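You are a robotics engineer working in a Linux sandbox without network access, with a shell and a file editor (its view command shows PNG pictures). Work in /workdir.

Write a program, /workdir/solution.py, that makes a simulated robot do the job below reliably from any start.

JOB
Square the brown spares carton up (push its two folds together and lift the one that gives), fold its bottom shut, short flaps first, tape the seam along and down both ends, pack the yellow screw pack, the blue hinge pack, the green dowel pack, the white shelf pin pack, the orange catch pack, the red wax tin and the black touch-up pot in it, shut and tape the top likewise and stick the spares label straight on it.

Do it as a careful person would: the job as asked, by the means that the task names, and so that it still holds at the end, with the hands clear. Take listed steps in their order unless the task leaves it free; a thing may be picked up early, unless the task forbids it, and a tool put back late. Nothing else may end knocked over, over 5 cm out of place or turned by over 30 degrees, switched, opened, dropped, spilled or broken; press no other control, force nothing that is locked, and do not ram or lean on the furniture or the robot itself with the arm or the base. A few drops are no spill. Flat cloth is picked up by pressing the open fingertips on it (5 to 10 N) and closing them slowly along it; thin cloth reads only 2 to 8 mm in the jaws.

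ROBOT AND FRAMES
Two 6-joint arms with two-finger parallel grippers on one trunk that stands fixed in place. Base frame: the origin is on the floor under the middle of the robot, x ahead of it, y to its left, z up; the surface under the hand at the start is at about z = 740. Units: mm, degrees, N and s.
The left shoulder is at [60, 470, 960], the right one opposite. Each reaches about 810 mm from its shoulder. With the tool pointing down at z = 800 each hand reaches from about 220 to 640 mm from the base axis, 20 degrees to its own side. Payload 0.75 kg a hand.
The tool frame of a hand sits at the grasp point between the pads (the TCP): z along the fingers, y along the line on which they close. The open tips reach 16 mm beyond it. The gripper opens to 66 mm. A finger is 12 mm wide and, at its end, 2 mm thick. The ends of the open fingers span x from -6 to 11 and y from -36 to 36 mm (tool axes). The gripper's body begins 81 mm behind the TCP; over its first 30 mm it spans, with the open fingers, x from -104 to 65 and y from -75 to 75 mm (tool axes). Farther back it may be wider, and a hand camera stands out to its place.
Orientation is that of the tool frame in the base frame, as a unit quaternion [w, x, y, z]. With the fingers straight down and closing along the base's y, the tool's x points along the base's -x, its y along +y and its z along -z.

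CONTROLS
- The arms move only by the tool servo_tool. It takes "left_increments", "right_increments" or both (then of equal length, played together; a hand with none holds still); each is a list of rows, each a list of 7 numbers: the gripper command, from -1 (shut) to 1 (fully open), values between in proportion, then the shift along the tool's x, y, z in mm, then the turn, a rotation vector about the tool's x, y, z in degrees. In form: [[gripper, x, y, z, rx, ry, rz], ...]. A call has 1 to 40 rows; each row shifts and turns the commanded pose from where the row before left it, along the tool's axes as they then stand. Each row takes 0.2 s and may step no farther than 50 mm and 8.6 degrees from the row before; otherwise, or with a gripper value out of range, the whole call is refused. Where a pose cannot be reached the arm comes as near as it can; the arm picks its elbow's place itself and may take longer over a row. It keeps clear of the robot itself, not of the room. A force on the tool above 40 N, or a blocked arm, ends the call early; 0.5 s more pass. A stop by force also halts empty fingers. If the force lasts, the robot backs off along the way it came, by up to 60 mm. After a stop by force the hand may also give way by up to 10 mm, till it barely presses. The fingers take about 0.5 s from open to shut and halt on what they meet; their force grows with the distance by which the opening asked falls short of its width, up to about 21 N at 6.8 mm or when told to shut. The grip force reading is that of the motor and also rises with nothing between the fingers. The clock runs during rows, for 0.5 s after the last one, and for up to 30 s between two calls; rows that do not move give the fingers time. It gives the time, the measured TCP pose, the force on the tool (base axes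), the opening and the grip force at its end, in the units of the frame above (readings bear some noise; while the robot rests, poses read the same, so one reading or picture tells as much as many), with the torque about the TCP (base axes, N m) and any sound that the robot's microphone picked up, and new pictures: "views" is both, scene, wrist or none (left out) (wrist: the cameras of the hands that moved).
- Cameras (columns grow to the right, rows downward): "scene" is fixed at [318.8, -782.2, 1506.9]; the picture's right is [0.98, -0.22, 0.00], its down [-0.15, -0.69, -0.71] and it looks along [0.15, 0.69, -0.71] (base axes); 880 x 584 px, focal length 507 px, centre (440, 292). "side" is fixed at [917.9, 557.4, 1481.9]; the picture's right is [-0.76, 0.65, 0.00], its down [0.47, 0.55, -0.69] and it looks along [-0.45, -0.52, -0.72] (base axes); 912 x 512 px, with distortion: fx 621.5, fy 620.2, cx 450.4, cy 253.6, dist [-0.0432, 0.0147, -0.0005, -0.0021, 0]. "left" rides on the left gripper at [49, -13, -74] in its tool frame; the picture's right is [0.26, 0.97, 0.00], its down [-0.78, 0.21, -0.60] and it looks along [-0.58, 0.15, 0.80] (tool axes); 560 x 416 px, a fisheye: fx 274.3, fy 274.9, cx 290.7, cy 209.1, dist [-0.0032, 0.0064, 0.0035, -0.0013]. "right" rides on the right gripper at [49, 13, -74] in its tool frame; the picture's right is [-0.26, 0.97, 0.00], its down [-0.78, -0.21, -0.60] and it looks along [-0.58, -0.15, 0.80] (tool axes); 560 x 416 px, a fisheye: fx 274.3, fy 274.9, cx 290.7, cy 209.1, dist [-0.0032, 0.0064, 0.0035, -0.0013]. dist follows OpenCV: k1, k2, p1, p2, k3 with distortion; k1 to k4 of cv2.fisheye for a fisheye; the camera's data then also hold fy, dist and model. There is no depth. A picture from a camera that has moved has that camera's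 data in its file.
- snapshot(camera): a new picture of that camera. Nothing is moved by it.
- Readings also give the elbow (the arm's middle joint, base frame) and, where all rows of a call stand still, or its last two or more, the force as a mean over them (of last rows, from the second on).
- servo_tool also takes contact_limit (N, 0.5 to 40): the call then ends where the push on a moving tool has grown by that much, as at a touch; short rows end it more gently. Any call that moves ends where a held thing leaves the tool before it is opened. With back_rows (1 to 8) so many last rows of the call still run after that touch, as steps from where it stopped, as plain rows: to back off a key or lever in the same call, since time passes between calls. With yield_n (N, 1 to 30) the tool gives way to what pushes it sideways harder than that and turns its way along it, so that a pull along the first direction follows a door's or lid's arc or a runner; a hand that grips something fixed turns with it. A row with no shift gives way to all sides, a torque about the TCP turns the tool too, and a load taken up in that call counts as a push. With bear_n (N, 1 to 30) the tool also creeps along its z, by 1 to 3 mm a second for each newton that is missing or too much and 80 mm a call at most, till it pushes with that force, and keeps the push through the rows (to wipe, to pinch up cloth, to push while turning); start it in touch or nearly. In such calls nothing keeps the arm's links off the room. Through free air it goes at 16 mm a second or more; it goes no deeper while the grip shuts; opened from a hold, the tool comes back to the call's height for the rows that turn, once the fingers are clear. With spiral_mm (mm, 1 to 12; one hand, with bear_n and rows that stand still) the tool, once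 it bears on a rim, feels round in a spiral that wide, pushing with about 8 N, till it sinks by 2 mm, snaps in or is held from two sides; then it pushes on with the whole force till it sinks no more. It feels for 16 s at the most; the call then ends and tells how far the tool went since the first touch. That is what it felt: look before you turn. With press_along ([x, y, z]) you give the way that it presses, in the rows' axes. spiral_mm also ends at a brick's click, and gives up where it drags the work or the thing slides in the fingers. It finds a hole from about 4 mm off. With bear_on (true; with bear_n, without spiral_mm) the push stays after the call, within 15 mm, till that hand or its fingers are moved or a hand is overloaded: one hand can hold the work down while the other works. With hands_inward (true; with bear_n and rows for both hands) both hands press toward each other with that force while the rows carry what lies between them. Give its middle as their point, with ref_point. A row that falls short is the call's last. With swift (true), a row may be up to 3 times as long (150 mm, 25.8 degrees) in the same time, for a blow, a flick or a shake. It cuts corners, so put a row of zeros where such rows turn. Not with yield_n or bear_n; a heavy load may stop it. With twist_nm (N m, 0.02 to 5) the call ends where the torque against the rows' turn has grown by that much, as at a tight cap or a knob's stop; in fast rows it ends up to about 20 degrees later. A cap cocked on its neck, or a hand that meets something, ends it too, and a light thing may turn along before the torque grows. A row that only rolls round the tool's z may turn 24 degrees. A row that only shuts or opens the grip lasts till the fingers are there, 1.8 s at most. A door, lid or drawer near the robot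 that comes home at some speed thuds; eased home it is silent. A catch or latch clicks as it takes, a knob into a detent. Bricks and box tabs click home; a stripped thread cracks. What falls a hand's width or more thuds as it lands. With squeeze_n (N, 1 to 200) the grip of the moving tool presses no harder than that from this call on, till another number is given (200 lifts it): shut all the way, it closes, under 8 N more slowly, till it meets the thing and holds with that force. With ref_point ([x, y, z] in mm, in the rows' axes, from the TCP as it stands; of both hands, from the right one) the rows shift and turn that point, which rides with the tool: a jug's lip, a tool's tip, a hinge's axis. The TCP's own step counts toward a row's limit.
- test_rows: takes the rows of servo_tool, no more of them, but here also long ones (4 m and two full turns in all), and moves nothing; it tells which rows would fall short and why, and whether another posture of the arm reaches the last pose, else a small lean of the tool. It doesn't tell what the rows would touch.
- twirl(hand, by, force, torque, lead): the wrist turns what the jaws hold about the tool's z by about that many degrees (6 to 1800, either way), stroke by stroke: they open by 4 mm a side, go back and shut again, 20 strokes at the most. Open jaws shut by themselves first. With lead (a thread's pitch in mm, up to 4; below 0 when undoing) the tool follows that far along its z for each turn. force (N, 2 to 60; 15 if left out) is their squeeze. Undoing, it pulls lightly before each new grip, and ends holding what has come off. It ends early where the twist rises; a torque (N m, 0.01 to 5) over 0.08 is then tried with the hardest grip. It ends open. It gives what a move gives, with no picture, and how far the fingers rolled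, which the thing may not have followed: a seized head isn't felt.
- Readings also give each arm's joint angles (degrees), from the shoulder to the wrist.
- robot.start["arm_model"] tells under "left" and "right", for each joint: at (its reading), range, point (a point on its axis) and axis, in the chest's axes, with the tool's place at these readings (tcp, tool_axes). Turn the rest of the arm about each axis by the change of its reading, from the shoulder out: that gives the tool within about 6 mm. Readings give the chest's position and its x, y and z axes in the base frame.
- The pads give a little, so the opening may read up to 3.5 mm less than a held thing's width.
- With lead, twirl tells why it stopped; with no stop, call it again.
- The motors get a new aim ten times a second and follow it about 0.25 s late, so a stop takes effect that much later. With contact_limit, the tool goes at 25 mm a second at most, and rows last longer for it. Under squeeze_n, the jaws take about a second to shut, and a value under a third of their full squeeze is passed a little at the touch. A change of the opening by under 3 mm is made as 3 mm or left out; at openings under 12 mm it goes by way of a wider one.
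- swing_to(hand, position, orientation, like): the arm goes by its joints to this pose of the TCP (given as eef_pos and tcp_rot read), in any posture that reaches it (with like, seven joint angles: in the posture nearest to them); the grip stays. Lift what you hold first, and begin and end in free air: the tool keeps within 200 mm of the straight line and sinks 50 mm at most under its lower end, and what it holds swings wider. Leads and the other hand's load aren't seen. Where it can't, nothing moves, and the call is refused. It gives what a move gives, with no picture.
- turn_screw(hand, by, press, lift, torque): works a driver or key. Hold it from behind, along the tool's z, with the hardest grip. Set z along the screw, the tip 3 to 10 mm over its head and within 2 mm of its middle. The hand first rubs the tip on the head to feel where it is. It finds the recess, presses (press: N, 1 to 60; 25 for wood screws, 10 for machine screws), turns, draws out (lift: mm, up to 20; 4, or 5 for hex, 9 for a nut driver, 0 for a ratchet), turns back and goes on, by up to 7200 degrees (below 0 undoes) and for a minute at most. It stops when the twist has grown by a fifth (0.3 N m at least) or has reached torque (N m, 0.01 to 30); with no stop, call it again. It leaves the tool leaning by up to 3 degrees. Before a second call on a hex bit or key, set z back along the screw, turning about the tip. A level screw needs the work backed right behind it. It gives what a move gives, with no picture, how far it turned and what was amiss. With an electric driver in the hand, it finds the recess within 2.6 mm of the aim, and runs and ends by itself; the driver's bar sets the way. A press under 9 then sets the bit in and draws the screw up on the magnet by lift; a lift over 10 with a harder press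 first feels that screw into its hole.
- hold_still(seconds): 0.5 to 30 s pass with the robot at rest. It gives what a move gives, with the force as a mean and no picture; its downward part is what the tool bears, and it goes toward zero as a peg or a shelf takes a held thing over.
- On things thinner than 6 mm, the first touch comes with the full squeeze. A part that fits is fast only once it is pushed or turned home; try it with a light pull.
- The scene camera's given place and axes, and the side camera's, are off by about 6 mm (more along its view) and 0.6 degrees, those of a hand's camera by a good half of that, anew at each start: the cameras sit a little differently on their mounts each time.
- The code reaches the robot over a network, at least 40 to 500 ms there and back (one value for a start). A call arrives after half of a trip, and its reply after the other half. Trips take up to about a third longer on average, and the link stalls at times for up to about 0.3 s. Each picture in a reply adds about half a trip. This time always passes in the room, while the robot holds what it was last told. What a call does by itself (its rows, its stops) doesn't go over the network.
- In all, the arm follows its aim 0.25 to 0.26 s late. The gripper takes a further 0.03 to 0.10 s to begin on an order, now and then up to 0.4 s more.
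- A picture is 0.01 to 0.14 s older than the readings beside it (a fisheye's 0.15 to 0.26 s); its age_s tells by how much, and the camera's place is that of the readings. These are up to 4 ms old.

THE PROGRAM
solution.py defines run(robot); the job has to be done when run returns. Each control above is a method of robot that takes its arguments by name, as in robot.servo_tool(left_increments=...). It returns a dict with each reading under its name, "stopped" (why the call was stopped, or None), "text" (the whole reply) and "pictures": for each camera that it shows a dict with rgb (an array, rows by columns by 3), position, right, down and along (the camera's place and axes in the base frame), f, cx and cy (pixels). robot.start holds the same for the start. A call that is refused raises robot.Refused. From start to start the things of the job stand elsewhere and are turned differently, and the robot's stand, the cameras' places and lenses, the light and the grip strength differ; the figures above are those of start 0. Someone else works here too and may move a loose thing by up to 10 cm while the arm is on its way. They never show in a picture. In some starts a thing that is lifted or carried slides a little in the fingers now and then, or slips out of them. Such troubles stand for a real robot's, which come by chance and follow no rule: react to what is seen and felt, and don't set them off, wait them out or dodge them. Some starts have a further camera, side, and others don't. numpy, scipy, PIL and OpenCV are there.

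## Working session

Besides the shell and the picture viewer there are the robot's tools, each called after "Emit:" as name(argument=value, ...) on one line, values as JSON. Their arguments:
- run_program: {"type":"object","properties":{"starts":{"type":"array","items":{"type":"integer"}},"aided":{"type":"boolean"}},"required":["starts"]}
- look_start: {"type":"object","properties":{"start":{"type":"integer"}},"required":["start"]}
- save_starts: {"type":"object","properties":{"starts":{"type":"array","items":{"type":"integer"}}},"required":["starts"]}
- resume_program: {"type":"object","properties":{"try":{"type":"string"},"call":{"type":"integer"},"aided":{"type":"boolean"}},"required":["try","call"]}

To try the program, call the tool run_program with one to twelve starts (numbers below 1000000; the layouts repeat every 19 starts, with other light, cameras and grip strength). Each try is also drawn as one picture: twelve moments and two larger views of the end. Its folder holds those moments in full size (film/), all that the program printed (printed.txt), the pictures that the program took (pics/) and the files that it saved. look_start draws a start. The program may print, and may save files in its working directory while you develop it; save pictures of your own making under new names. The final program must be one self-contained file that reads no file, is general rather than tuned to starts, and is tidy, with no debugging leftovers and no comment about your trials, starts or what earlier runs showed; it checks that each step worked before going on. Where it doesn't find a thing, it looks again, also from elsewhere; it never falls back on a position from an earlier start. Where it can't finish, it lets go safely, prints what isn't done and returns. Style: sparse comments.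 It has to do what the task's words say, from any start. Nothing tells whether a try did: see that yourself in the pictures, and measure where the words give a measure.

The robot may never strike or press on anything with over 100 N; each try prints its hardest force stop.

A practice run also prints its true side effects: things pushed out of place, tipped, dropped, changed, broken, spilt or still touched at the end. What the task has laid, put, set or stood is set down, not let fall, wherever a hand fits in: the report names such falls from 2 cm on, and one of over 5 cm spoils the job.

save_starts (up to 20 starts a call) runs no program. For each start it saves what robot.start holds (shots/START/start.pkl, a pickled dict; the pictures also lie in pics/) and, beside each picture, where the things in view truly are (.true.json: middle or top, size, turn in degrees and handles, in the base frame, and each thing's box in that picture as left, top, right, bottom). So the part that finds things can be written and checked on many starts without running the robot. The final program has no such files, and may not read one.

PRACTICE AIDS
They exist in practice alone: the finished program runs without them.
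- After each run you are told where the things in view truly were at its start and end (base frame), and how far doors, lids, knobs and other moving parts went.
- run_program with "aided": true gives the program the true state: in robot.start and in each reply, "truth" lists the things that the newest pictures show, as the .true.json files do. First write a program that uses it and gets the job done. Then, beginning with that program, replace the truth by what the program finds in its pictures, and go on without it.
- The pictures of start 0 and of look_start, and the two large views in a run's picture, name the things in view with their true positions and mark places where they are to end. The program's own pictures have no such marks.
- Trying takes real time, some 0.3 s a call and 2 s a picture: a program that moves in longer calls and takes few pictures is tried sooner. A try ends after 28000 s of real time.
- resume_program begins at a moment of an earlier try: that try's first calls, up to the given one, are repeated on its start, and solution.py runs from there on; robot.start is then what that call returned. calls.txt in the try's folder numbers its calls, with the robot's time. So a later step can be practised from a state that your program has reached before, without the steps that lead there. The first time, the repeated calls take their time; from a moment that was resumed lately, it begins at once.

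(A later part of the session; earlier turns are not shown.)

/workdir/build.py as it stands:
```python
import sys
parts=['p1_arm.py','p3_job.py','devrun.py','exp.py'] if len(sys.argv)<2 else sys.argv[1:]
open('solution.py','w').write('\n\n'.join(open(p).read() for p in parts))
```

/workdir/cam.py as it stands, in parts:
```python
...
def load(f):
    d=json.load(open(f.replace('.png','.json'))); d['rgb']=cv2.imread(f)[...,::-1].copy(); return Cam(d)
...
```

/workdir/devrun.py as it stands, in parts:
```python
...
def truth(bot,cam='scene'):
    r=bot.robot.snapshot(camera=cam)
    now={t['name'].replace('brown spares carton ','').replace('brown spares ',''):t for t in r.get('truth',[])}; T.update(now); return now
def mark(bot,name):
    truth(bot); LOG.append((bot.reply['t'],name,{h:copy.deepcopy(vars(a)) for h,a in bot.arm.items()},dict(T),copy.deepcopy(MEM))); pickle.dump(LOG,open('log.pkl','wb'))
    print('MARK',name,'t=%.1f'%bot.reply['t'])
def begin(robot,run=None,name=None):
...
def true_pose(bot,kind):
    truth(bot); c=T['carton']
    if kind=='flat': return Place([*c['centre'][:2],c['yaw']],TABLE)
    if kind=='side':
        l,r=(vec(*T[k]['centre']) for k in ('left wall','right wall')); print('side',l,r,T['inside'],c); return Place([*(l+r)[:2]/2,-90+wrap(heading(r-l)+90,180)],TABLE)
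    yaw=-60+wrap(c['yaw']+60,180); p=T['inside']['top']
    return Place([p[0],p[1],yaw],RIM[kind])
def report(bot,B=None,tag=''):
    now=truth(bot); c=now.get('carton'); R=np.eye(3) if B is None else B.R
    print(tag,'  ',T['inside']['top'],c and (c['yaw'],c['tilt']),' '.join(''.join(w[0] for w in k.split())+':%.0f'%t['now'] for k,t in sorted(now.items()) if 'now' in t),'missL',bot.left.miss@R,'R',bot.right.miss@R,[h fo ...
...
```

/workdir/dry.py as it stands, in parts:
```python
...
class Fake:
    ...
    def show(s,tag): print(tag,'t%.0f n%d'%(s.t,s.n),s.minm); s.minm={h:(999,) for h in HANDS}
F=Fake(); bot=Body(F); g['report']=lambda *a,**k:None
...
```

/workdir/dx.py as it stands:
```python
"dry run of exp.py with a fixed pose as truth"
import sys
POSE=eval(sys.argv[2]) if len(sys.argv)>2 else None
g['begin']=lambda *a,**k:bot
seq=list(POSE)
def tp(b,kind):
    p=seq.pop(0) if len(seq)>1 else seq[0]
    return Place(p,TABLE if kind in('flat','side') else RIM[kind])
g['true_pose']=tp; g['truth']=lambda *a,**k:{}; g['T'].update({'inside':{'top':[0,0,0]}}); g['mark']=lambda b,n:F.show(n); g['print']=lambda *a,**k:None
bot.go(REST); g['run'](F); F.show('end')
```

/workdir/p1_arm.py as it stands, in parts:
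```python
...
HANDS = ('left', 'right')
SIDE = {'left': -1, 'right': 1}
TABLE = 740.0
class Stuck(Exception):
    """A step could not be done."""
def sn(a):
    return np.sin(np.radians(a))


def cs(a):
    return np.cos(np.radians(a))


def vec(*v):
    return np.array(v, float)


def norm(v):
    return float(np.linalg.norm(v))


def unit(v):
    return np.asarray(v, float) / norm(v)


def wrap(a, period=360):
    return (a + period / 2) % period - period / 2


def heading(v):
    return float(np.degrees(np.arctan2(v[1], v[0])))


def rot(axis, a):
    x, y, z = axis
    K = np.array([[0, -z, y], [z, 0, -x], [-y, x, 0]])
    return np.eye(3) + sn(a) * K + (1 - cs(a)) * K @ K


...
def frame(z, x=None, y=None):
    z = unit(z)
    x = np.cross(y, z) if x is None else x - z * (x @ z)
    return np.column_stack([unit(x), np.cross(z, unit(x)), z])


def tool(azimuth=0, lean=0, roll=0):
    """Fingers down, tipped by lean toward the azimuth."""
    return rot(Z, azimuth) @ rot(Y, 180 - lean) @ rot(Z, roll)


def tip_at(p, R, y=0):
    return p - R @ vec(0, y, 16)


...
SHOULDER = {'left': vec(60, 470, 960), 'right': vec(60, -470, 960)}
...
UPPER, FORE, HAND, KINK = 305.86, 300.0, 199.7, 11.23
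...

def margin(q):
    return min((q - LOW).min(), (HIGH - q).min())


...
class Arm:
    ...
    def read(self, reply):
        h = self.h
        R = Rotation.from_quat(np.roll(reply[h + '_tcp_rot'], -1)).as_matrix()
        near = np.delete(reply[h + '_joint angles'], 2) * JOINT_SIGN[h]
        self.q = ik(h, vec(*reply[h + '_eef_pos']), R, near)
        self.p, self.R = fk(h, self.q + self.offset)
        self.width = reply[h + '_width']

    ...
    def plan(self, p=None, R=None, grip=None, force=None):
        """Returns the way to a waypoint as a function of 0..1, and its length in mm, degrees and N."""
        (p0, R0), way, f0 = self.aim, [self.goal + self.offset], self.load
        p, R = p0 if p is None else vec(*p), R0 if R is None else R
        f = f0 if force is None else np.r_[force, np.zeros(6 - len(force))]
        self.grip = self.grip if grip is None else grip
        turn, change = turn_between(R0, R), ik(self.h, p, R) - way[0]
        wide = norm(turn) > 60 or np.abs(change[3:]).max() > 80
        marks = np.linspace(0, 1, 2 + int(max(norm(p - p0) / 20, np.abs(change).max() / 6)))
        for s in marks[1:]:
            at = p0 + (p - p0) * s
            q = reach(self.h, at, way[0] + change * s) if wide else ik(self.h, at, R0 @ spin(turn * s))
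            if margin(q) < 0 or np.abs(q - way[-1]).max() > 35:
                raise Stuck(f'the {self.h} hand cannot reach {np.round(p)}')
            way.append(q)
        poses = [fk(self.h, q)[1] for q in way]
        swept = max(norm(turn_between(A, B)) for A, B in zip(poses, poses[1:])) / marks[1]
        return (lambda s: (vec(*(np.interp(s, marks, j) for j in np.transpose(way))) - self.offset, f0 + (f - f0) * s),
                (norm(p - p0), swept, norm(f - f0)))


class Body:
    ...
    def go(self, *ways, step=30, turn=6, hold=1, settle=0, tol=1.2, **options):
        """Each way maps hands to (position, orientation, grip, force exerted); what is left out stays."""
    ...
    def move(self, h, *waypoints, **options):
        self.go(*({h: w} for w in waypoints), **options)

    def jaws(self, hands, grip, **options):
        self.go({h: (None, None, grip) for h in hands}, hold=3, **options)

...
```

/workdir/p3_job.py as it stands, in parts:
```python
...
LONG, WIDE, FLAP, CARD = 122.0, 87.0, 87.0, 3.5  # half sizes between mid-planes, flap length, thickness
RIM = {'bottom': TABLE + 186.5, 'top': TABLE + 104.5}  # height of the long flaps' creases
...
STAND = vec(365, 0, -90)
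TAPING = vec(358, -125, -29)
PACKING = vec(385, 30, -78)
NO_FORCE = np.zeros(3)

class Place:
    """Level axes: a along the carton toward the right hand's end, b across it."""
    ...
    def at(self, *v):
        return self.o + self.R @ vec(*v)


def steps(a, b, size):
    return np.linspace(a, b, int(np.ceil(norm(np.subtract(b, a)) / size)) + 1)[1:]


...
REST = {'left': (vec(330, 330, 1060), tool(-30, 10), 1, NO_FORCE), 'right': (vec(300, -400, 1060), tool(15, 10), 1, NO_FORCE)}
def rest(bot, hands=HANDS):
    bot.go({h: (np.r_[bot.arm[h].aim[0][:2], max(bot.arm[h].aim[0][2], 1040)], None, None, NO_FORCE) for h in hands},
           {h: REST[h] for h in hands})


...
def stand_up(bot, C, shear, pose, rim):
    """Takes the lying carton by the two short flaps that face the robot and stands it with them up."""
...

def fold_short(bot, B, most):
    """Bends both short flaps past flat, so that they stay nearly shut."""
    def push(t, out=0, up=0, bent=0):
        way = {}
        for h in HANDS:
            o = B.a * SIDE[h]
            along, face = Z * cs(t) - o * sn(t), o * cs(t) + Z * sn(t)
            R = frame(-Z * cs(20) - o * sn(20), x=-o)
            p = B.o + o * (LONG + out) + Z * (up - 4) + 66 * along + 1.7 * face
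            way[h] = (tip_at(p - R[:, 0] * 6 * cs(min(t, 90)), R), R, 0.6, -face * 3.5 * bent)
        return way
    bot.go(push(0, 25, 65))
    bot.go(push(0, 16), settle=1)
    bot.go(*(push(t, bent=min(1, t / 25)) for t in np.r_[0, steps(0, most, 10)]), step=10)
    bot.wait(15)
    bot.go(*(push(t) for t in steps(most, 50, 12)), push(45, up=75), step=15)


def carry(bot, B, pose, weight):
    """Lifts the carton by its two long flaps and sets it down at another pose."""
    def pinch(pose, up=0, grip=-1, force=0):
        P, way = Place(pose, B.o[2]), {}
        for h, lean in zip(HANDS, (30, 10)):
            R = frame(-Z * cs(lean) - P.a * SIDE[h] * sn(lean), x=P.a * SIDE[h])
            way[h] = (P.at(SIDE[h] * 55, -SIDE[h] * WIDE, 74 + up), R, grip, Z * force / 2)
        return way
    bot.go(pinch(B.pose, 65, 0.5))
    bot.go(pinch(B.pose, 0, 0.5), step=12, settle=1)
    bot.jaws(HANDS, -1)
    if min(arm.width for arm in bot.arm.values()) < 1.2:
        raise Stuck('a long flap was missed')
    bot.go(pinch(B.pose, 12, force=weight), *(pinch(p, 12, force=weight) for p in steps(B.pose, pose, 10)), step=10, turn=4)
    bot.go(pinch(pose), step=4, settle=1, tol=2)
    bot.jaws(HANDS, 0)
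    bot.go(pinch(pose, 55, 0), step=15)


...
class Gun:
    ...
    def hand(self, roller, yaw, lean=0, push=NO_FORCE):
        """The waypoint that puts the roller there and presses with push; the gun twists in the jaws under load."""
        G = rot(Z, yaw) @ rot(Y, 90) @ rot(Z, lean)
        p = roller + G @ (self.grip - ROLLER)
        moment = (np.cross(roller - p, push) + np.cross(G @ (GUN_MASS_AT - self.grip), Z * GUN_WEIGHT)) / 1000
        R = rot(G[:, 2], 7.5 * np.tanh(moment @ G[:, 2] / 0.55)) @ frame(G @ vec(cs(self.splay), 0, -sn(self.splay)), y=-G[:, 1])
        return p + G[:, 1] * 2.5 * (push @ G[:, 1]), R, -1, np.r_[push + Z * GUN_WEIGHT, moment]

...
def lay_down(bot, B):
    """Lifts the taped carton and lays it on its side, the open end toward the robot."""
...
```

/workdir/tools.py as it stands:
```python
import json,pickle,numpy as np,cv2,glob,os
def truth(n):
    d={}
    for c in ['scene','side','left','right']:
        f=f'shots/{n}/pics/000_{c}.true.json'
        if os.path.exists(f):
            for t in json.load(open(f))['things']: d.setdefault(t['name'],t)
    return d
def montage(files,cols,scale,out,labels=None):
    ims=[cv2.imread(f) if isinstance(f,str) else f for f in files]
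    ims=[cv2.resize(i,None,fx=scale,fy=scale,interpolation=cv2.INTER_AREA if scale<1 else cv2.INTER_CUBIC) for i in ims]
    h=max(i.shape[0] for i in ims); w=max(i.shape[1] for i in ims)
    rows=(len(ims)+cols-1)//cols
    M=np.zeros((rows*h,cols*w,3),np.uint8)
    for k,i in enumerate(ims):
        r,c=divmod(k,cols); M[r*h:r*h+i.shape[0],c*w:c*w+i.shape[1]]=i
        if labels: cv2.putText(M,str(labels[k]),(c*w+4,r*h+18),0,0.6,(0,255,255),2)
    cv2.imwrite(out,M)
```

```bash
cd /workdir; python - <<'E'
s=open('p3_job.py').read()
s=s.replace("PACKING = vec(385, 30, -78)\n","")
s=s.replace('''def carry(''','''def spread(bot, B, short):
    """Bends a pair of top flaps outward, to make room for the hand."""
    def push(t, inside=0, up=0, force=0):
        way = {}
        for h in HANDS:
            o = SIDE[h] * (B.a if short else -B.b)
            along, face = Z * cs(t) + o * sn(t), Z * sn(t) - o * cs(t)
            R = frame(-Z * cs(12) - B.a * SIDE[h] * sn(12), x=-o) if short else tool(B.yaw + 90 + 90 * SIDE[h], 35)
            p = B.o + o * ((LONG if short else WIDE) - inside) + Z * (up - 4 * short) + 66 * along + (3 + 7 * cs(t)) * face
            way[h] = (tip_at(p, R), R, 0.6 if short else -1, -face * force)
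        return way
    bot.go(push(0, 15, 70))
    bot.go(push(0, 15), settle=1)
    bot.go(*(push(t, force=(3 if short else 5) * min(1, t / 25)) for t in np.r_[0, steps(0, 88, 8)]), step=8, hold=15)
    report(bot, B)
    bot.go(*(push(t) for t in steps(88, 25, 12)), push(25, up=70), step=15)


def carry(''')
open('p3_job.py','w').write(s)
E
cat > exp.py <<'E'
def run(robot):
    bot=begin(robot,'050','slid')
    lay_down(bot,true_pose(bot,'bottom')); mark(bot,'laid')
    stand_up(bot,true_pose(bot,'side'),90,STAND,RIM['top']); report(bot); mark(bot,'turned')
    spread(bot,true_pose(bot,'top'),True); report(bot); mark(bot,'spread1')
    spread(bot,true_pose(bot,'top'),False); rest(bot); truth(bot,'side'); report(bot); mark(bot,'spread2')
E
python build.py; python dry.py dx.py "[[370,2,-90],[482,0,-90],[365,0,-90]]" 2>&1 | tail -7
```

```text
laid t29 n10 {'left': (23, array([ -19.,   47.,   94., -104.,   80.,   35.]), array([473., 122., 900.])), 'right': (23, array([ 19.,  47.,  94., 104.,  80., -35.]), array([ 473., -122.,  900.]))}
turned t57 n19 {'left': (17, array([-42.,  35.,  45., -11., 109., -44.]), array([ 396.,  121., 1032.])), 'right': (17, array([ 42.,  35.,  45.,  11., 109.,  44.]), array([ 396., -121., 1032.]))}
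spread1 t74 n24 {'left': (30, array([-42.,  32.,  59., -10.,  96., -49.]), array([399., 121., 982.])), 'right': (30, array([42., 32., 59., 10., 96., 49.]), array([ 399., -121.,  982.]))}
spread2 t100 n30 {'left': (15, array([-37.,  55.,  45., -32.,  60.,  65.]), array([522.,  10., 872.])), 'right': (11, array([ 66.,  19., 113.,  41.,  21., -59.]), array([210., -11., 859.]))}
end t100 n30 {'left': (999,), 'right': (999,)}
```

Emit:
resume_program(try="runs/050_start0", call=180, aided=true)

```text
start 0: the program ran to its end; ended at 552 s after 48 calls; force stops 0; side effects: none; picture: runs/051_start0/film.png
truly, at the start (base frame, mm): brown spares carton middle [405.0, 20.0, 742.0], turned -95.0 degrees; yellow screw pack middle [386.0, 237.0, 766.0], turned -67.0 degrees; brown spares carton inside top [361.0, 23.0, 828.0], turned -95.0 degrees; blue hinge pack middle [354.0, 331.0, 762.0], turned -74.0 degrees; green dowel pack middle [462.0, 262.0, 769.0], turned -76.0 degrees; white shelf pin pack middle [430.0, 357.0, 764.0], turned -65.0 degrees; orange catch pack middle [538.0, 287.0, 763.0], turned -69.0 degrees; red wax tin middle [511.0, 384.0, 761.0], turned -71.0 degrees; black touch-up pot middle [612.0, 317.0, 769.0], turned -71.0 degrees; spares label middle [436.0, -502.0, 824.0], turned -90.0 degrees; brown spares carton back bottom flap middle [297.0, -141.0, 752.0], turned to 0.0 degrees (shut 90.0, open 0.0); brown spares carton back wall middle [390.0, -150.0, 752.0], turned to 178.0 degrees (shut 90.0, open 0.0); brown spares carton front bottom flap middle [312.0, 28.0, 742.0], turned to 0.0 degrees (shut 90.0, open 0.0); brown spares carton right bottom flap middle [297.0, -177.0, 745.0], turned to -0.0 degrees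 (shut 90.0, open 0.0); brown spares carton left bottom flap middle [319.0, 62.0, 749.0], turned to 0.0 degrees (shut 90.0, open 0.0); brown spares carton right wall middle [387.0, -185.0, 745.0], turned to 2.0 degrees (shut 90.0, open 0.0)
truly, at the end (base frame, mm): brown spares carton middle [450.0, -1.0, 792.0], turned -92.0 degrees; yellow screw pack middle [387.0, 241.0, 766.0], turned -68.0 degrees; brown spares carton inside top [363.0, 2.0, 748.0], turned -92.0 degrees; blue hinge pack middle [354.0, 332.0, 762.0], turned -75.0 degrees; green dowel pack middle [462.0, 262.0, 769.0], turned -77.0 degrees; white shelf pin pack middle [430.0, 357.0, 764.0], turned -66.0 degrees; orange catch pack middle [538.0, 287.0, 763.0], turned -70.0 degrees; red wax tin middle [511.0, 384.0, 761.0], turned -72.0 degrees; black touch-up pot middle [612.0, 318.0, 769.0], turned -72.0 degrees; spares label middle [436.0, -502.0, 824.0], turned -90.0 degrees; brown spares carton left top flap middle [367.0, 156.0, 868.0], turned to -48.9 degrees (shut 90.0, open 0.0); brown spares carton right top flap middle [359.0, -153.0, 868.0], turned to -47.8 degrees (shut 90.0, open 0.0); red carton tape gun middle [441.0, -363.0, 778.0], turned 2.0 degrees; brown spares carton left wall middle [366.0, 123.0, 792.0], turned to 89.8 degrees (shut 90.0, open 0.0); label feeder middle [462.0, -502.0, 786.0], turned -90.0 degrees; spares board middle [484.0, 322.0, 744.0], turned -72.0 degrees
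truly, parts that move: brown spares carton back bottom flap turns from 90 (shut) to 0 (open) degrees: 0 at the start, 0 to 90.3 on the way, 90.1 at the end; brown spares carton back wall turns from 90 (shut) to 0 (open) degrees: 178 at the start, 90.2 to 178 on the way, 90.2 at the end; brown spares carton front bottom flap turns from 90 (shut) to 0 (open) degrees: 0 at the start, 0 to 90.2 on the way, 90 at the end; brown spares carton right bottom flap turns from 90 (shut) to 0 (open) degrees: -0 at the start, -0 to 90 on the way, 89.9 at the end; brown spares carton left bottom flap turns from 90 (shut) to 0 (open) degrees: 0 at the start, 0 to 90 on the way, 89.9 at the end; brown spares carton right wall turns from 90 (shut) to 0 (open) degrees: 2 at the start, 2 to 89.8 on the way, 89.8 at the end; brown spares carton left wall turns from 90 (shut) to 0 (open) degrees: 89.7 at the start, 89.7 to 89.8 on the way, 89.8 at the end; brown spares carton right top flap turns from 90 (shut) to 0 (open) degrees: -0 at the start, -85.6 to 1.4 on the way, -47.8 at the end
    [368.0, 2.0, 948.0] (-90.0, 90) lbf:90 ltf:0 lw:90 rbf:90 rtf:-0 rw:90 missL [-1.3 -0.6 -3. ] R [-1.   0.2  0.4] []
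    [466.0, 1.0, 933.0] (-90.0, 133) lbf:90 ltf:0 lw:90 rbf:90 rtf:-0 rw:90 missL [-1.7 -0.1  0.5] R [ 0.2  1.2 -0.3] []
    [527.0, -1.0, 861.0] (-90.0, 178) lbf:90 ltf:0 lw:90 rbf:90 rtf:-0 rw:90 missL [-0.4  0.   3. ] R [-1.5  1.8  0.8] []
    [527.0, -1.0, 832.0] (-90.0, 178) lbf:90 ltf:0 lw:90 rbf:90 rtf:-0 rw:90 missL [-0.  -0.1  3.4] R [-0.2  1.9  2. ] []
MARK laid t=463.9
side [486. 121. 828.] [ 485. -123.  828.] {'name': 'brown spares carton inside', 'top': [530.0, -1.0, 829.0], 'size': [228.0, 158.0], 'yaw': -90.0} {'name': 'brown spares carton', 'centre': [485.0, -1.0, 915.0], 'size': [240.0, 101.0, 4.0], 'yaw': -90.0, 'tilt': 180, 'foot_top_z': [914.0, 917.0]}
    [365.0, 1.0, 748.0] (-90.0, 90) btf:1 ftf:1 ltf:-0 lw:90 rtf:-0 rw:90 missL [ 1.5  2.3 -3.6] R [ 0.9  0.9 -2.7] []
MARK turned t=498.0
    [364.0, 2.0, 748.0] (-90.0, 90) lbf:90 ltf:-87 lw:90 rbf:90 rtf:-86 rw:90 missL [ 2.1 -2.7 -0.6] R [-1.5 -1.2  1. ] []
    [365.0, 2.0, 748.0] (-90.0, 90) btf:1 ftf:1 ltf:-49 lw:90 rtf:-48 rw:90 missL [-1.9  0.7 -1.3] R [ 0.5  1.  -1.1] []
MARK spread1 t=519.9
    [364.0, 0.0, 748.0] (-91.0, 90) bbf:90 btf:-89 bw:90 fbf:90 ftf:-91 rw:90 missL [ 5.1 -8.3  0.8] R [3.  8.9 1. ] []
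    [363.0, 2.0, 748.0] (-92.0, 90) ltf:-49 lw:90 rtf:-48 missL [ 2.5 -2.1  2. ] R [0.9 1.2 3.2] []
MARK spread2 t=550.4
```

View /workdir/runs/051_start0/film.png

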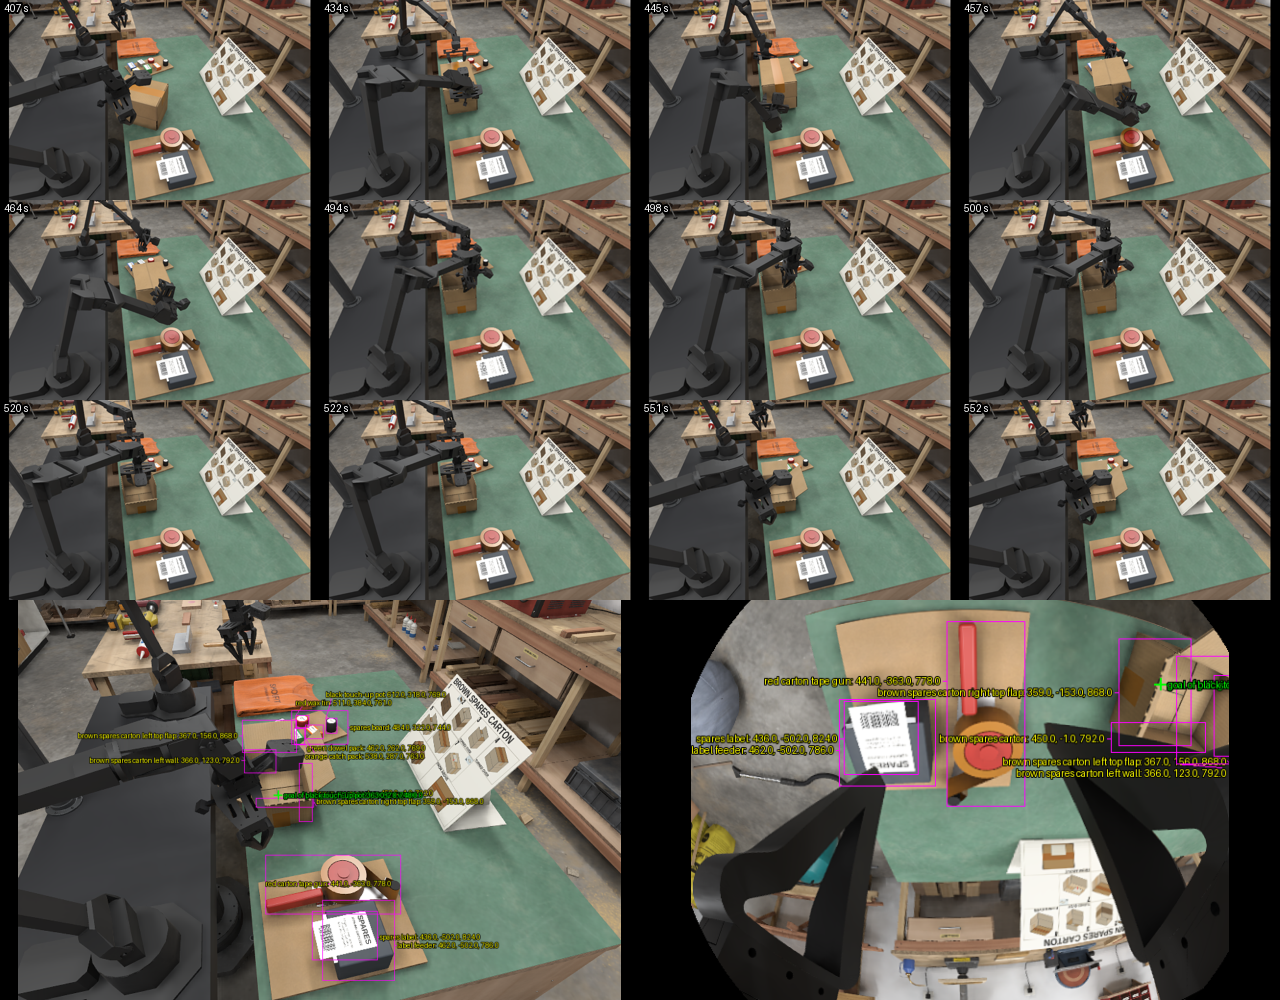

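```bash
cd /workdir
python - <<'E'
import pickle
L=pickle.load(open('/workdir/runs/051_start0/log.pkl','rb'))
for k,t in L[-1][3].items(): print(k,{a:b for a,b in t.items() if a!='name'})
E
tail -4 runs/051_start0/calls.txt
```

```text
carton {'centre': [450.0, -1.0, 792.0], 'size': [240.0, 101.0, 4.0], 'yaw': -92.0, 'tilt': 90, 'foot_top_z': [742.0, 843.0]}
yellow screw pack {'centre': [387.0, 241.0, 766.0], 'size': [72.0, 48.0, 35.0], 'yaw': -68.0, 'tilt': 0, 'foot_top_z': [749.0, 784.0]}
inside {'top': [363.0, 2.0, 748.0], 'size': [228.0, 158.0], 'yaw': -92.0}
blue hinge pack {'centre': [354.0, 332.0, 762.0], 'size': [76.0, 44.0, 26.0], 'yaw': -75.0, 'tilt': 0, 'foot_top_z': [749.0, 775.0]}
green dowel pack {'centre': [462.0, 262.0, 769.0], 'size': [68.0, 45.0, 40.0], 'yaw': -77.0, 'tilt': 0, 'foot_top_z': [749.0, 789.0]}
white shelf pin pack {'centre': [430.0, 357.0, 764.0], 'size': [56.0, 40.0, 30.0], 'yaw': -66.0, 'tilt': 0, 'foot_top_z': [749.0, 779.0]}
orange catch pack {'centre': [538.0, 287.0, 763.0], 'size': [64.0, 40.0, 28.0], 'yaw': -70.0, 'tilt': 0, 'foot_top_z': [749.0, 777.0]}
red wax tin {'centre': [511.0, 384.0, 761.0], 'size': [52.0, 52.0, 24.0], 'yaw': -72.0, 'tilt': 0, 'foot_top_z': [749.0, 773.0]}
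black touch-up pot {'centre': [612.0, 318.0, 769.0], 'size': [42.0, 42.0, 40.0], 'yaw': -72.0, 'tilt': 0, 'foot_top_z': [749.0, 789.0]}
spares label {'centre': [436.0, -502.0, 824.0], 'size': [76.0, 114.0, 0.0], 'yaw': -90.0, 'tilt': 0, 'foot_top_z': [823.0, 825.0]}
back bottom flap {'centre': [320.0, 0.0, 742.0], 'handles': [[354.0, -40.0, 742.0]], 'moves': 'turns', 'axis': [-0.02, -1.0, 0.0], 'pivot': [277.0, 1.0, 742.0], 'now': 90.1, 'shut_open': [90.0, 0.0]}
back wall {'centre': [277.0, 1.0, 792.0], 'moves': 'turns', 'axis': [0.0, 0.0, -1.0], 'pivot': [276.0, -119.0, 792.0], 'now': 90.2, 'shut_open': [90.0, 0.0]}
front bottom flap {'centre': [408.0, -1.0, 742.0], 'handles': [[374.0, 38.0, 742.0]], 'moves': 'turns', 'axis': [0.02, 1.0, 0.0], 'pivot': [451.0, -2.0, 742.0], 'now': 90.0, 'shut_open': [90.0, 0.0]}
right bottom flap {'centre': [363.0, -77.0, 746.0], 'handles': [[391.0, -42.0, 745.0]], 'moves': 'turns', 'axis': [1.0, 0.01, 0.0], 'pivot': [364.0, -120.0, 746.0], 'now': 89.9, 'shut_open': [90.0, 0.0]}
left bottom flap {'centre': [363.0, 80.0, 746.0], 'handles': [[336.0, 45.0, 745.0]], 'moves': 'turns', 'axis': [-1.0, -0.01, 0.0], 'pivot': [363.0, 123.0, 746.0], 'now': 89.9, 'shut_open': [90.0, 0.0]}
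right wall {'centre': [361.0, -122.0, 792.0], 'moves': 'turns', 'axis': [0.0, 0.0, -1.0], 'pivot': [446.0, -122.0, 792.0], 'now': 89.8, 'shut_open': [90.0, 0.0]}
left wall {'centre': [366.0, 123.0, 792.0], 'moves': 'turns', 'axis': [0.0, 0.0, -1.0], 'pivot': [281.0, 123.0, 792.0], 'now': 89.8, 'shut_open': [90.0, 0.0]}
right top flap {'centre': [359.0, -153.0, 868.0], 'handles': [[358.0, -178.0, 891.0]], 'moves': 'turns', 'axis': [-1.0, 0.02, 0.0], 'pivot': [360.0, -121.0, 839.0], 'now': -47.8, 'shut_open': [90.0, 0.0]}
red carton tape gun {'centre': [441.0, -363.0, 778.0], 'size': [307.0, 125.0, 58.0], 'yaw': 2.0, 'tilt': 0, 'foot_top_z': [749.0, 807.0], 'handles': [[348.0, -383.0, 778.0]]}
spares board {'centre': [484.0, 322.0, 744.0], 'size': [200.0, 320.0, 9.0], 'yaw': -72.0, 'tilt': 0, 'foot_top_z': [740.0, 749.0]}
label feeder {'centre': [462.0, -502.0, 786.0], 'size': [120.0, 118.0, 75.0], 'yaw': -90.0, 'tilt': 0, 'foot_top_z': [749.0, 824.0]}
left top flap {'centre': [367.0, 156.0, 868.0], 'handles': [[368.0, 182.0, 890.0]], 'moves': 'turns', 'axis': [1.0, -0.02, 0.0], 'pivot': [366.0, 123.0, 839.0], 'now': -48.9, 'shut_open': [90.0, 0.0]}
front top flap {'centre': [494.0, -4.0, 842.0], 'handles': [[529.0, -4.0, 842.0]], 'moves': 'turns', 'axis': [-0.02, -1.0, 0.0], 'pivot': [451.0, -2.0, 843.0], 'now': -90.7, 'shut_open': [90.0, 0.0]}
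back top flap {'centre': [234.0, 2.0, 844.0], 'handles': [[199.0, 3.0, 845.0]], 'moves': 'turns', 'axis': [0.02, 1.0, 0.0], 'pivot': [277.0, 1.0, 843.0], 'now': -88.8, 'shut_open': [90.0, 0.0]}
tape gun board {'centre': [440.0, -432.0, 744.0], 'size': [270.0, 330.0, 9.0], 'yaw': -90.0, 'tilt': 0, 'foot_top_z': [740.0, 749.0]}
225 550.4 s servo_tool
226 550.8 s snapshot
227 551.3 s snapshot
228 551.9 s snapshot
```

```bash
cd /workdir; python - <<'E'
import json,glob,numpy as np
for n in range(19):
    T={}
    for f in glob.glob(f'shots/{n}/pics/*.true.json'):
        d=json.load(open(f)); d=d if isinstance(d,list) else d.get('things',d)
        for t in d: T[t['name']]=t
    g=lambda k:next((t for nm,t in T.items() if k in nm),None)
    s=f'{n:2d} '
    c=T['brown spares carton']; s+='C(%d,%d,%d) '%(*c['centre'][:2],c['yaw'])
    for k in ('yellow','green','orange','black','blue','white','wax'):
        t=g(k); s+=k[:2]+('(%d,%d,%d) '%(*t['centre'][:2],t['yaw']) if t else '? ')
    t=g('spares label'); s+='L(%d,%d,%d)'%(*t['centre'][:2],t['yaw']) if t else ''
    print(s)
E
```

```text
 0 C(405,20,-95) ye(386,237,-67) gr(462,262,-76) or(538,287,-69) bl(612,317,-71) bl(354,331,-74) wh(430,357,-65) wa(511,384,-71) L(436,-502,-90)
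 1 C(420,28,-91) ye(328,248,-92) gr(407,240,-101) or(487,232,-94) bl(567,229,-96) bl(338,348,-99) wh(417,340,-90) wa(502,331,-96) L(488,-485,-97)
 2 C(382,31,-88) ye(328,252,-93) gr(407,243,-102) or(487,233,-95) bl(567,229,-97) bl(340,351,-100) wh(419,342,-91) wa(503,332,-97) L(453,-473,-89)
 3 C(455,18,-92) ye(612,329,90) gr(532,334,81) or(452,339,88) bl(372,339,86) bl(606,230,83) wh(526,235,92) wa(441,240,86) L(447,-498,-84)
 4 C(391,29,-86) ye(266,234,-78) gr(346,245,-87) or(425,255,-80) bl(504,271,-82) bl(253,333,-85) wh(333,344,-76) wa(417,355,-82) L(448,-476,-82)
 5 C(437,70,-101) ye(362,311,-96) gr(441,298,-105) or(520,284,-98) bl(600,275,-100) bl(379,410,-103) wh(458,396,-94) wa(542,382,-100) L(464,-508,-86)Traceback (most recent call last):
  File "<stdin>", line 9, in <module>
KeyError: 'brown spares carton'
```

```bash
cd /workdir; cat > lays.py <<'E'
import json,glob,numpy as np
def things(n):
    T={}
    for f in glob.glob(f'shots/{n}/pics/*.true.json'):
        d=json.load(open(f)); d=d if isinstance(d,list) else d.get('things',d)
        for t in d: T[t['name']]=t
    return T
if __name__=='__main__':
  for n in range(6,19):
    T=things(n)
    g=lambda k:next((t for nm,t in T.items() if k in nm),None)
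    s=f'{n:2d} '
    c=T.get('brown spares carton'); s+='C(%d,%d,%d) '%(*c['centre'][:2],c['yaw']) if c else 'C? '
    for k in ('yellow','green','orange','black','blue','white','wax'):
        t=g(k); s+=k[:2]+('(%d,%d,%d) '%(*t['centre'][:2],t['yaw']) if t else '? ')
    t=g('spares label'); s+='L(%d,%d,%d)'%(*t['centre'][:2],t['yaw']) if t else ''
    print(s)
E
python lays.py; cat lay.py
```

```text
 6 C? ye(334,265,-88) gr(414,263,-97) or(494,261,-90) bl(574,263,-92) bl(336,365,-95) wh(416,363,-86) wa(501,360,-92) L(465,-494,-93)
 7 C(485,38,-90) ye(390,250,-86) gr(470,250,-95) or(550,250,-88) bl(630,255,-90) bl(390,350,-93) wh(470,350,-84) wa(555,350,-90) L(561,-480,-88)
 8 C(423,41,-80) ye(340,250,-86) gr(420,250,-95) or(500,250,-88) bl(580,255,-90) bl(340,350,-93) wh(420,350,-84) wa(505,350,-90) L(470,-481,-81)
 9 C(413,23,-76) ye(527,333,85) gr(448,346,76) or(369,359,83) bl(289,366,81) bl(511,234,78) wh(432,247,87) wa(348,261,81) L(417,-545,-90)
10 C(442,68,-91) ye(336,259,-87) gr(416,258,-96) or(496,257,-89) bl(576,260,-91) bl(337,359,-94) wh(417,358,-85) wa(502,356,-91) L(510,-480,-90)
11 C(460,41,-88) ye(326,293,-92) gr(406,285,-101) or(485,277,-94) bl(565,274,-96) bl(336,393,-99) wh(416,385,-90) wa(500,376,-96) L(508,-474,-90)
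12 C(458,62,-92) ye(340,250,-86) gr(420,250,-95) or(500,250,-88) bl(580,255,-90) bl(340,350,-93) wh(420,350,-84) wa(505,350,-90) L(530,-507,-81)
13 C(430,26,-98) ye(328,327,-109) gr(402,295,-118) or(475,264,-111) bl(551,238,-113) bl(367,419,-116) wh(441,387,-107) wa(519,354,-113) L(500,-492,-85)
14 C(401,42,-78) ye(306,320,-92) gr(385,312,-101) or(465,304,-94) bl(545,301,-96) bl(316,419,-99) wh(395,412,-90) wa(480,403,-96) L(420,-474,-82)
15 C(419,47,-92) ye(340,250,-86) gr(420,250,-95) or(500,250,-88) bl(580,255,-90) bl(340,350,-93) wh(420,350,-84) wa(505,350,-90) L(506,-473,-81)
16 C(416,28,-87) ye(287,244,-85) gr(367,245,-94) or(447,245,-87) bl(527,251,-89) bl(286,344,-92) wh(366,345,-83) wa(451,345,-89) L(435,-497,-100)
17 C(403,52,-87) ye(340,250,-86) gr(420,250,-95) or(500,250,-88) bl(580,255,-90) bl(340,350,-93) wh(420,350,-84) wa(505,350,-90) L(435,-500,-97)
18 C(451,16,-85) ye(390,250,-86) gr(470,250,-95) or(550,250,-88) bl(630,255,-90) bl(390,350,-93) wh(470,350,-84) wa(555,350,-90) L(496,-496,-86)
from tools import *
from cam import *
ims=[]
for s in range(19):
    c=load(f'shots/{s}/pics/000_scene.png'); res=3.2; x1,y1=760,560
    im=c.top(745,200,x1,-660,y1,res)[...,::-1].copy()
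    def box(cx,cy,yaw,a0,a1,b,col):
        R=rot(np.array([0,0,1.]),yaw)[:2,:2]; P=np.array([[a0,-b],[a1,-b],[a1,b],[a0,b]])@R.T+[cx,cy]
        cv2.polylines(im,[np.int32(np.c_[(y1-P[:,1])/res,(x1-P[:,0])/res])],True,col,1)
    box(482,45,-90,-124,296,138,(255,0,0)); box(366,-125,-38,-124,124,89,(0,0,255)); box(385,35,-70,-124,124,89,(0,255,255))
    ims.append(im)
montage(ims,4,1,'v/a.png',[str(i) for i in range(19)])
```

```bash
cd /workdir; python - <<'E'
s=open('p3_job.py').read()
s=s.replace("TAPING = vec","PACKING = vec(360, -25, -90)\nTAPING = vec")
s+='''

# ---------------------------------------------------------------- the spares

BOARD, FLOOR = TABLE + 9, TABLE + 7.5
# size; place in the carton, low things where the short flaps dip in; lean of the hand; grip off the middle
SPARES = {'yellow screw pack': ((72, 48, 35), (-4, -33, 0), 25, 0),
          'blue hinge pack': ((76, 44, 26), (-71, 33, 0), -10, 18),
          'green dowel pack': ((68, 45, 40), (12, 33, 0), 25, 0),
          'white shelf pin pack': ((56, 40, 30), (-80, -33, 0), -10, 12),
          'orange catch pack': ((64, 40, 28), (76, -33, 0), 28, -12),
          'red wax tin': ((52, 52, 24), (82, 33, 0), 28, 0),
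          'black touch-up pot': ((42, 42, 40), (-4, -30, 35), 25, 0)}


def pack(bot, B, name, P):
    """Takes one of the spares from its place P and sets it down in the carton."""
    (length, width, height), (a, b, z), lean, off = SPARES[name]
    hold = vec(off, 0, height - 1)
    yaw = heading(P.o - SHOULDER['left']) - 20 if length == width else -90 + wrap(P.yaw + 90, 180)
    yaw += 180 * (lean < 0)
    G = rot(Z, yaw)
    p, R = P.o + G @ hold, G @ tool(0, lean)
    bot.move('left', (np.r_[p[:2], 960], R, 1))
    bot.move('left', (p + 45 * Z, R), settle=2)
    bot.move('left', (p, R), step=12, settle=1, tol=2)
    bot.jaws(['left'], -1, squeeze_n=12)
    print(name, bot.left.width, bot.left.miss)
    if abs(bot.left.width - width + 1) > 5:
        raise Stuck(f'the {name} was missed')
    cant = 0 if z else 16 * np.sign(b)
    G = B.R @ rot(X, cant)
    q = B.at(a, b, FLOOR - B.o[2] + z + 2 + width / 2 * abs(sn(cant))) + G @ hold
    over = q + 75 * Z - B.b * b * 0.4
    bot.move('left', (p + 30 * Z,), (np.r_[p[:2], 965],), (np.r_[over[:2], 965], G @ tool(0, lean)), step=20)
    bot.move('left', (over,), (q + 35 * Z,), step=15, settle=2)
    bot.move('left', (q,), step=8, settle=1)
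    print('   ', bot.left.width, bot.left.miss)
    bot.jaws(['left'], min(1, (width + 12) / 33 - 1))
    bot.move('left', (q - G @ tool(0, lean)[:, 2] * 25,), (over,), (np.r_[over[:2], 965],), step=20)
'''
s=s.replace('''def fold_short(bot, B, most):
    """Bends both short flaps past flat, so that they stay nearly shut."""''','''def fold_short(bot, B, start, most):
    """Bends both short flaps past flat, so that they stay nearly shut."""''')
s=s.replace('''    bot.go(push(0, 25, 65))
    bot.go(push(0, 16), settle=1)
    bot.go(*(push(t, bent=min(1, t / 25)) for t in np.r_[0, steps(0, most, 10)]), step=10)''','''    bot.go(push(start, 25 - start / 4, 75))
    bot.go(push(start, 16 - start / 3), settle=1)
    bot.go(*(push(t, bent=min(1, (t - start) / 25)) for t in np.r_[start, steps(start, most, 10)]), step=10)''')
s=s.replace("p - R[:, 0] * 6 * cs(min(t, 90)), R)","p - R[:, 0] * 6 * cs(np.clip(t, 0, 90)), R)")
open('p3_job.py','w').write(s)
E
cat >> devrun.py <<'E'
def true_item(bot,name):
    truth(bot); t=T[name]; return Place([*t['centre'][:2],t['yaw']],t['foot_top_z'][0])
def items(bot,B):
    now=truth(bot,'left')
    for k in SPARES:
        if k in now: t=now[k]; print('  ',k[:6],(vec(*t['centre'])-B.o)@B.R,t['yaw'],t['tilt'],t['foot_top_z'])
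E
cat > exp.py <<'E'
def run(robot):
    bot=begin(robot,'051','laid')
    stand_up(bot,true_pose(bot,'side'),90,PACKING,RIM['top']); report(bot); mark(bot,'turned')
    spread(bot,true_pose(bot,'top'),True)
    spread(bot,true_pose(bot,'top'),False); rest(bot); mark(bot,'spread2')
    for name in SPARES:
        pack(bot,true_pose(bot,'top'),name,true_item(bot,name))
    B=true_pose(bot,'top'); print(B.pose)
    bot.move('left',(B.at(-60,0,140),tool(-90,10))); items(bot,B); mark(bot,'packed')
E
cat >> dx.py <<'E'
E
python - <<'E'
s=open('/workdir/dx.py').read()
s=s.replace("bot.go(REST); g['run']","""import lays,os
LT=lays.things(int(os.environ.get('LAY',0)))
def ti(b,name):
    t=LT[name]; F.w=SPARES[name][0][1]; F.show('  before '+name); return Place([*t['centre'][:2],t['yaw']],749)
g['true_item']=ti; g['items']=lambda *a:None
bot.go(REST); g['run']""")
open('/workdir/dx.py','w').write(s)
E
python build.py; python dry.py dx.py "[[482,0,-90],[360,-25,-90]]" 2>&1 | tail -12 | cut -c1-150; for l in 3 4 7 9 13; do echo $l; LAY=$l python dry.py dx.py "[[482,0,-90],[360,-25,-90]]" 2>&1 | tail -8 | cut -c1-110|sed 's/array//g'; done; grep -n " 46[34]\." runs/051_start0/calls.txt
```

```text
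  File "solution.py", line 635, in pack
    bot.move('left', (p + 30 * Z,), (np.r_[p[:2], 965],), (np.r_[over[:2], 965], G @ tool(0, lean)), step=20)
    ~~~~~~~~^^^^^^^^^^^^^^^^^^^^^^^^^^^^^^^^^^^^^^^^^^^^^^^^^^^^^^^^^^^^^^^^^^^^^^^^^^^^^^^^^^^^^^^^^^^^^^^^^
  File "solution.py", line 254, in move
    self.go(*({h: w} for w in waypoints), **options)
    ~~~~~~~^^^^^^^^^^^^^^^^^^^^^^^^^^^^^^^^^^^^^^^^^
  File "solution.py", line 233, in go
    plans = {h: self.arm[h].plan(*way.get(h, ())) for h in rows}
                ~~~~~~~~~~~~~~~~^^^^^^^^^^^^^^^^^
  File "solution.py", line 185, in plan
    raise Stuck(f'the {self.h} hand cannot reach {np.round(p)}')
Stuck: the left hand cannot reach [348.  43. 965.]
3
    self.go(*({h: w} for w in waypoints), **options)
    ~~~~~~~^^^^^^^^^^^^^^^^^^^^^^^^^^^^^^^^^^^^^^^^^
  File "solution.py", line 233, in go
    plans = {h: self.arm[h].plan(*way.get(h, ())) for h in rows}
                ~~~~~~~~~~~~~~~~^^^^^^^^^^^^^^^^^
  File "solution.py", line 185, in plan
    raise Stuck(f'the {self.h} hand cannot reach {np.round(p)}')
Stuck: the left hand cannot reach [608. 248. 960.]
4
    self.go(*({h: w} for w in waypoints), **options)
    ~~~~~~~^^^^^^^^^^^^^^^^^^^^^^^^^^^^^^^^^^^^^^^^^
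  File "solution.py", line 233, in go
    plans = {h: self.arm[h].plan(*way.get(h, ())) for h in rows}
                ~~~~~~~~~~~~~~~~^^^^^^^^^^^^^^^^^
  File "solution.py", line 185, in plan
    raise Stuck(f'the {self.h} hand cannot reach {np.round(p)}')
Stuck: the left hand cannot reach [348.  43. 965.]
7
    self.go(*({h: w} for w in waypoints), **options)
    ~~~~~~~^^^^^^^^^^^^^^^^^^^^^^^^^^^^^^^^^^^^^^^^^
  File "solution.py", line 233, in go
    plans = {h: self.arm[h].plan(*way.get(h, ())) for h in rows}
                ~~~~~~~~~~~~~~~~^^^^^^^^^^^^^^^^^
  File "solution.py", line 185, in plan
    raise Stuck(f'the {self.h} hand cannot reach {np.round(p)}')
Stuck: the left hand cannot reach [348.  43. 965.]
9
    self.go(*({h: w} for w in waypoints), **options)
    ~~~~~~~^^^^^^^^^^^^^^^^^^^^^^^^^^^^^^^^^^^^^^^^^
  File "solution.py", line 233, in go
    plans = {h: self.arm[h].plan(*way.get(h, ())) for h in rows}
                ~~~~~~~~~~~~~~~~^^^^^^^^^^^^^^^^^
  File "solution.py", line 185, in plan
    raise Stuck(f'the {self.h} hand cannot reach {np.round(p)}')
Stuck: the left hand cannot reach [348.  43. 965.]
13
    self.go(*({h: w} for w in waypoints), **options)
    ~~~~~~~^^^^^^^^^^^^^^^^^^^^^^^^^^^^^^^^^^^^^^^^^
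  File "solution.py", line 233, in go
    plans = {h: self.arm[h].plan(*way.get(h, ())) for h in rows}
                ~~~~~~~~~~~~~~~~^^^^^^^^^^^^^^^^^
  File "solution.py", line 185, in plan
    raise Stuck(f'the {self.h} hand cannot reach {np.round(p)}')
Stuck: the left hand cannot reach [348.  43. 965.]
195:195 463.9 s servo_tool
196:196 464.3 s snapshot
```

```bash
cd /workdir; python - <<'E'
s=open('p1_arm.py').read()
s=s.replace('''def margin(q):''','''def eased(h, p, R):
    """The pose with the tool leant away from the shoulder as far as the reach requires."""
    axis = unit(np.cross(p - SHOULDER[h], Z))
    for _ in range(30):
        if norm(p - HAND * R[:, 2] - SHOULDER[h]) > 588:
            R = rot(axis, 2) @ R
    return p, R


def margin(q):''')
open('p1_arm.py','w').write(s)
s=open('p3_job.py').read()
i=s.index("    bot.move('left', (np.r_[p[:2], 960], R, 1))")
s=s[:i]+'''    high = eased('left', np.r_[p[:2], 918 + height], R)
    bot.move('left', (*high, 1))
    bot.move('left', (p + 45 * Z, R), settle=2)
    bot.move('left', (p, R), step=12, settle=1, tol=2)
    bot.jaws(['left'], -1, squeeze_n=12)
    print(name, bot.left.width, bot.left.miss)
    if abs(bot.left.width - width + 1) > 5:
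        raise Stuck(f'the {name} was missed')
    cant = 0 if z else 16 * np.sign(b)
    G = B.R @ rot(X, cant)
    q, R = B.at(a, b, FLOOR - B.o[2] + z + 2 + width / 2 * abs(sn(cant))) + G @ hold, G @ tool(0, lean)
    over = eased('left', np.r_[(q - B.R @ vec(a / 4, b / 3, 0))[:2], 918 + height], R)
    bot.move('left', (p + 30 * Z,), high, over, step=20)
    bot.move('left', eased('left', q + 45 * Z, R), step=15, settle=2)
    bot.move('left', (q, R), step=8, settle=1)
    print('   ', bot.left.width, bot.left.miss)
    bot.jaws(['left'], min(1, (width + 12) / 33 - 1))
    bot.move('left', (q - R[:, 2] * 25,), over, step=20)
'''
open('p3_job.py','w').write(s)
E
python build.py; python dry.py dx.py "[[482,0,-90],[360,-25,-90]]" 2>&1 | tail -12 | cut -c1-130|sed 's/array//g'; for l in 3 4 7 9 13; do echo $l; LAY=$l python dry.py dx.py "[[482,0,-90],[360,-25,-90]]" 2>&1 | tail -8 | cut -c1-130|sed 's/array//g' | awk '/Stuck/ || /left.: \(-?[0-9],/'; done
```

```text
turned t29 n10 {'left': (17, ([-42.,  35.,  45., -11., 109., -44.]), ([ 396.,  121., 1032.])), 'right': (17, ([ 42.
spread2 t71 n21 {'left': (4, ([-43.,  48.,  23., -25.,  83.,  45.]), ([ 466.,  -19., 1034.])), 'right': (10, ([ 66.
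  before yellow screw pack t71 n21 {'left': (999,), 'right': (999,)}
  before blue hinge pack t94 n33 {'left': (10, ([-28.,  22., 125., -51.,  20.,  85.]), ([387., 236., 796.])), 'right': (
  before green dowel pack t128 n46 {'left': (16, ([ -17.,   17.,  133.,  -19.,   26., -106.]), ([349., 349., 774.])), 'r
  before white shelf pin pack t152 n58 {'left': (17, ([-57.,  44.,  79.,  -2.,  27.,  38.]), ([383., -38., 803.])), 'rig
  before orange catch pack t187 n71 {'left': (13, ([-55.,  57.,  52.,  -7.,  88.,  38.]), ([335.,  43., 783.])), 'right'
  before red wax tin t213 n84 {'left': (11, ([-55.,  59.,  53., -34.,  57.,  47.]), ([334., -89., 781.])), 'right': (999
  before black touch-up pot t241 n97 {'left': (5, ([ -6.,  29., 115., -50.,  15.,  72.]), ([511., 384., 772.])), 'right'
packed t269 n111 {'left': (23, ([-12.,  43.,  82., -18.,  33.,  36.]), ([613., 317., 801.])), 'right': (999,)}
end t269 n111 {'left': (999,), 'right': (999,)}
3
  before green dowel pack t129 n46 {'left': (8, ([-19.,  62.,  43., -10.,  73., -99.]), ([607., 248., 774.])), 'right': 
  before black touch-up pot t239 n98 {'left': (4, ([-26.,  28., 119., -56.,  14.,  77.]), ([441., 240., 772.])), 'right'
packed t266 n111 {'left': (1, ([-16.,  13., 140., -72.,  11.,  96.]), ([373., 340., 800.])), 'right': (999,)}
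4
  before blue hinge pack t95 n33 {'left': (6, ([-39.,  13., 144., -78.,  16., 114.]), ([265., 233., 784.])), 'right': (9
  before green dowel pack t128 n45 {'left': (9, ([-24.,   7., 151., -28.,  19., -92.]), ([251., 352., 774.])), 'right': 
  before black touch-up pot t238 n95 {'left': (2, ([-11.,  18., 134., -81.,  12., 105.]), ([418., 356., 796.])), 'right'
7
9
  before black touch-up pot t238 n97 {'left': (2, ([-29.,  14., 138., -80.,  12., 104.]), ([349., 261., 806.])), 'right'
packed t264 n110 {'left': (2, ([-15.,  -3., 157., -75.,  12., 102.]), ([289., 366., 822.])), 'right': (999,)}
13
  before black touch-up pot t237 n95 {'left': (6, ([ -9.,  31., 112., -45.,  16.,  66.]), ([521., 354., 786.])), 'right'
```

```bash
cd /workdir; python - <<'E'
s=open('p1_arm.py').read()
s=s.replace('''    """The pose with the tool leant away from the shoulder as far as the reach requires."""
    axis = unit(np.cross(p - SHOULDER[h], Z))
    for _ in range(30):
        if norm(p - HAND * R[:, 2] - SHOULDER[h]) > 588:
            R = rot(axis, 2) @ R
    return p, R
''','''    """Leans the tool away from the shoulder as far as the reach requires."""
    for _ in range(50):
        if norm(p - HAND * R[:, 2] - SHOULDER[h]) < 593:
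            break
        R = rot(unit(np.cross(R[:, 2], p - SHOULDER[h])), 0.7) @ R
    return R
''')
s=s.replace("p, R = p0 if p is None else vec(*p), R0 if R is None else R\n","p = p0 if p is None else vec(*p)\n        R = eased(self.h, p, R0 if R is None else R)\n")
open('p1_arm.py','w').write(s)
s=open('p3_job.py').read()
s=s.replace("high = eased('left', np.r_[p[:2], 918 + height], R)","high = np.r_[p[:2], 918 + height], R")
s=s.replace("over = eased('left', np.r_[(q - B.R @ vec(a / 4, b / 3, 0))[:2], 918 + height], R)","over = np.r_[(q - B.R @ vec(a / 4, b / 3, 0))[:2], 918 + height], R")
s=s.replace("eased('left', q + 45 * Z, R)","(q + 45 * Z, R)")
s=s.replace("yaw = heading(P.o - SHOULDER['left']) - 20 if length == width else -90 + wrap(P.yaw + 90, 180)","yaw = -90 if length == width else -90 + wrap(P.yaw + 90, 180)")
open('p3_job.py','w').write(s)
E
python build.py; for l in 0 3 4 7 9 13; do echo $l; LAY=$l python dry.py dx.py "[[482,0,-90],[360,-25,-90]]" 2>&1 | tail -12 | cut -c1-130|sed 's/array//g' | awk '/Stuck/ || /left.: \(-?[0-9],/'; done
```

```text
0
3
  before green dowel pack t129 n46 {'left': (8, ([-19.,  62.,  43., -10.,  73., -99.]), ([607., 248., 774.])), 'right': 
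4
  before blue hinge pack t95 n33 {'left': (6, ([-39.,  13., 144., -78.,  16., 114.]), ([265., 233., 784.])), 'right': (9
  before green dowel pack t128 n45 {'left': (9, ([-24.,   7., 151., -28.,  19., -92.]), ([251., 352., 774.])), 'right': 
7
packed t265 n110 {'left': (7, ([-13.,  63.,  42., -26.,  72.,  85.]), ([628., 255., 798.])), 'right': (999,)}
9
13
```

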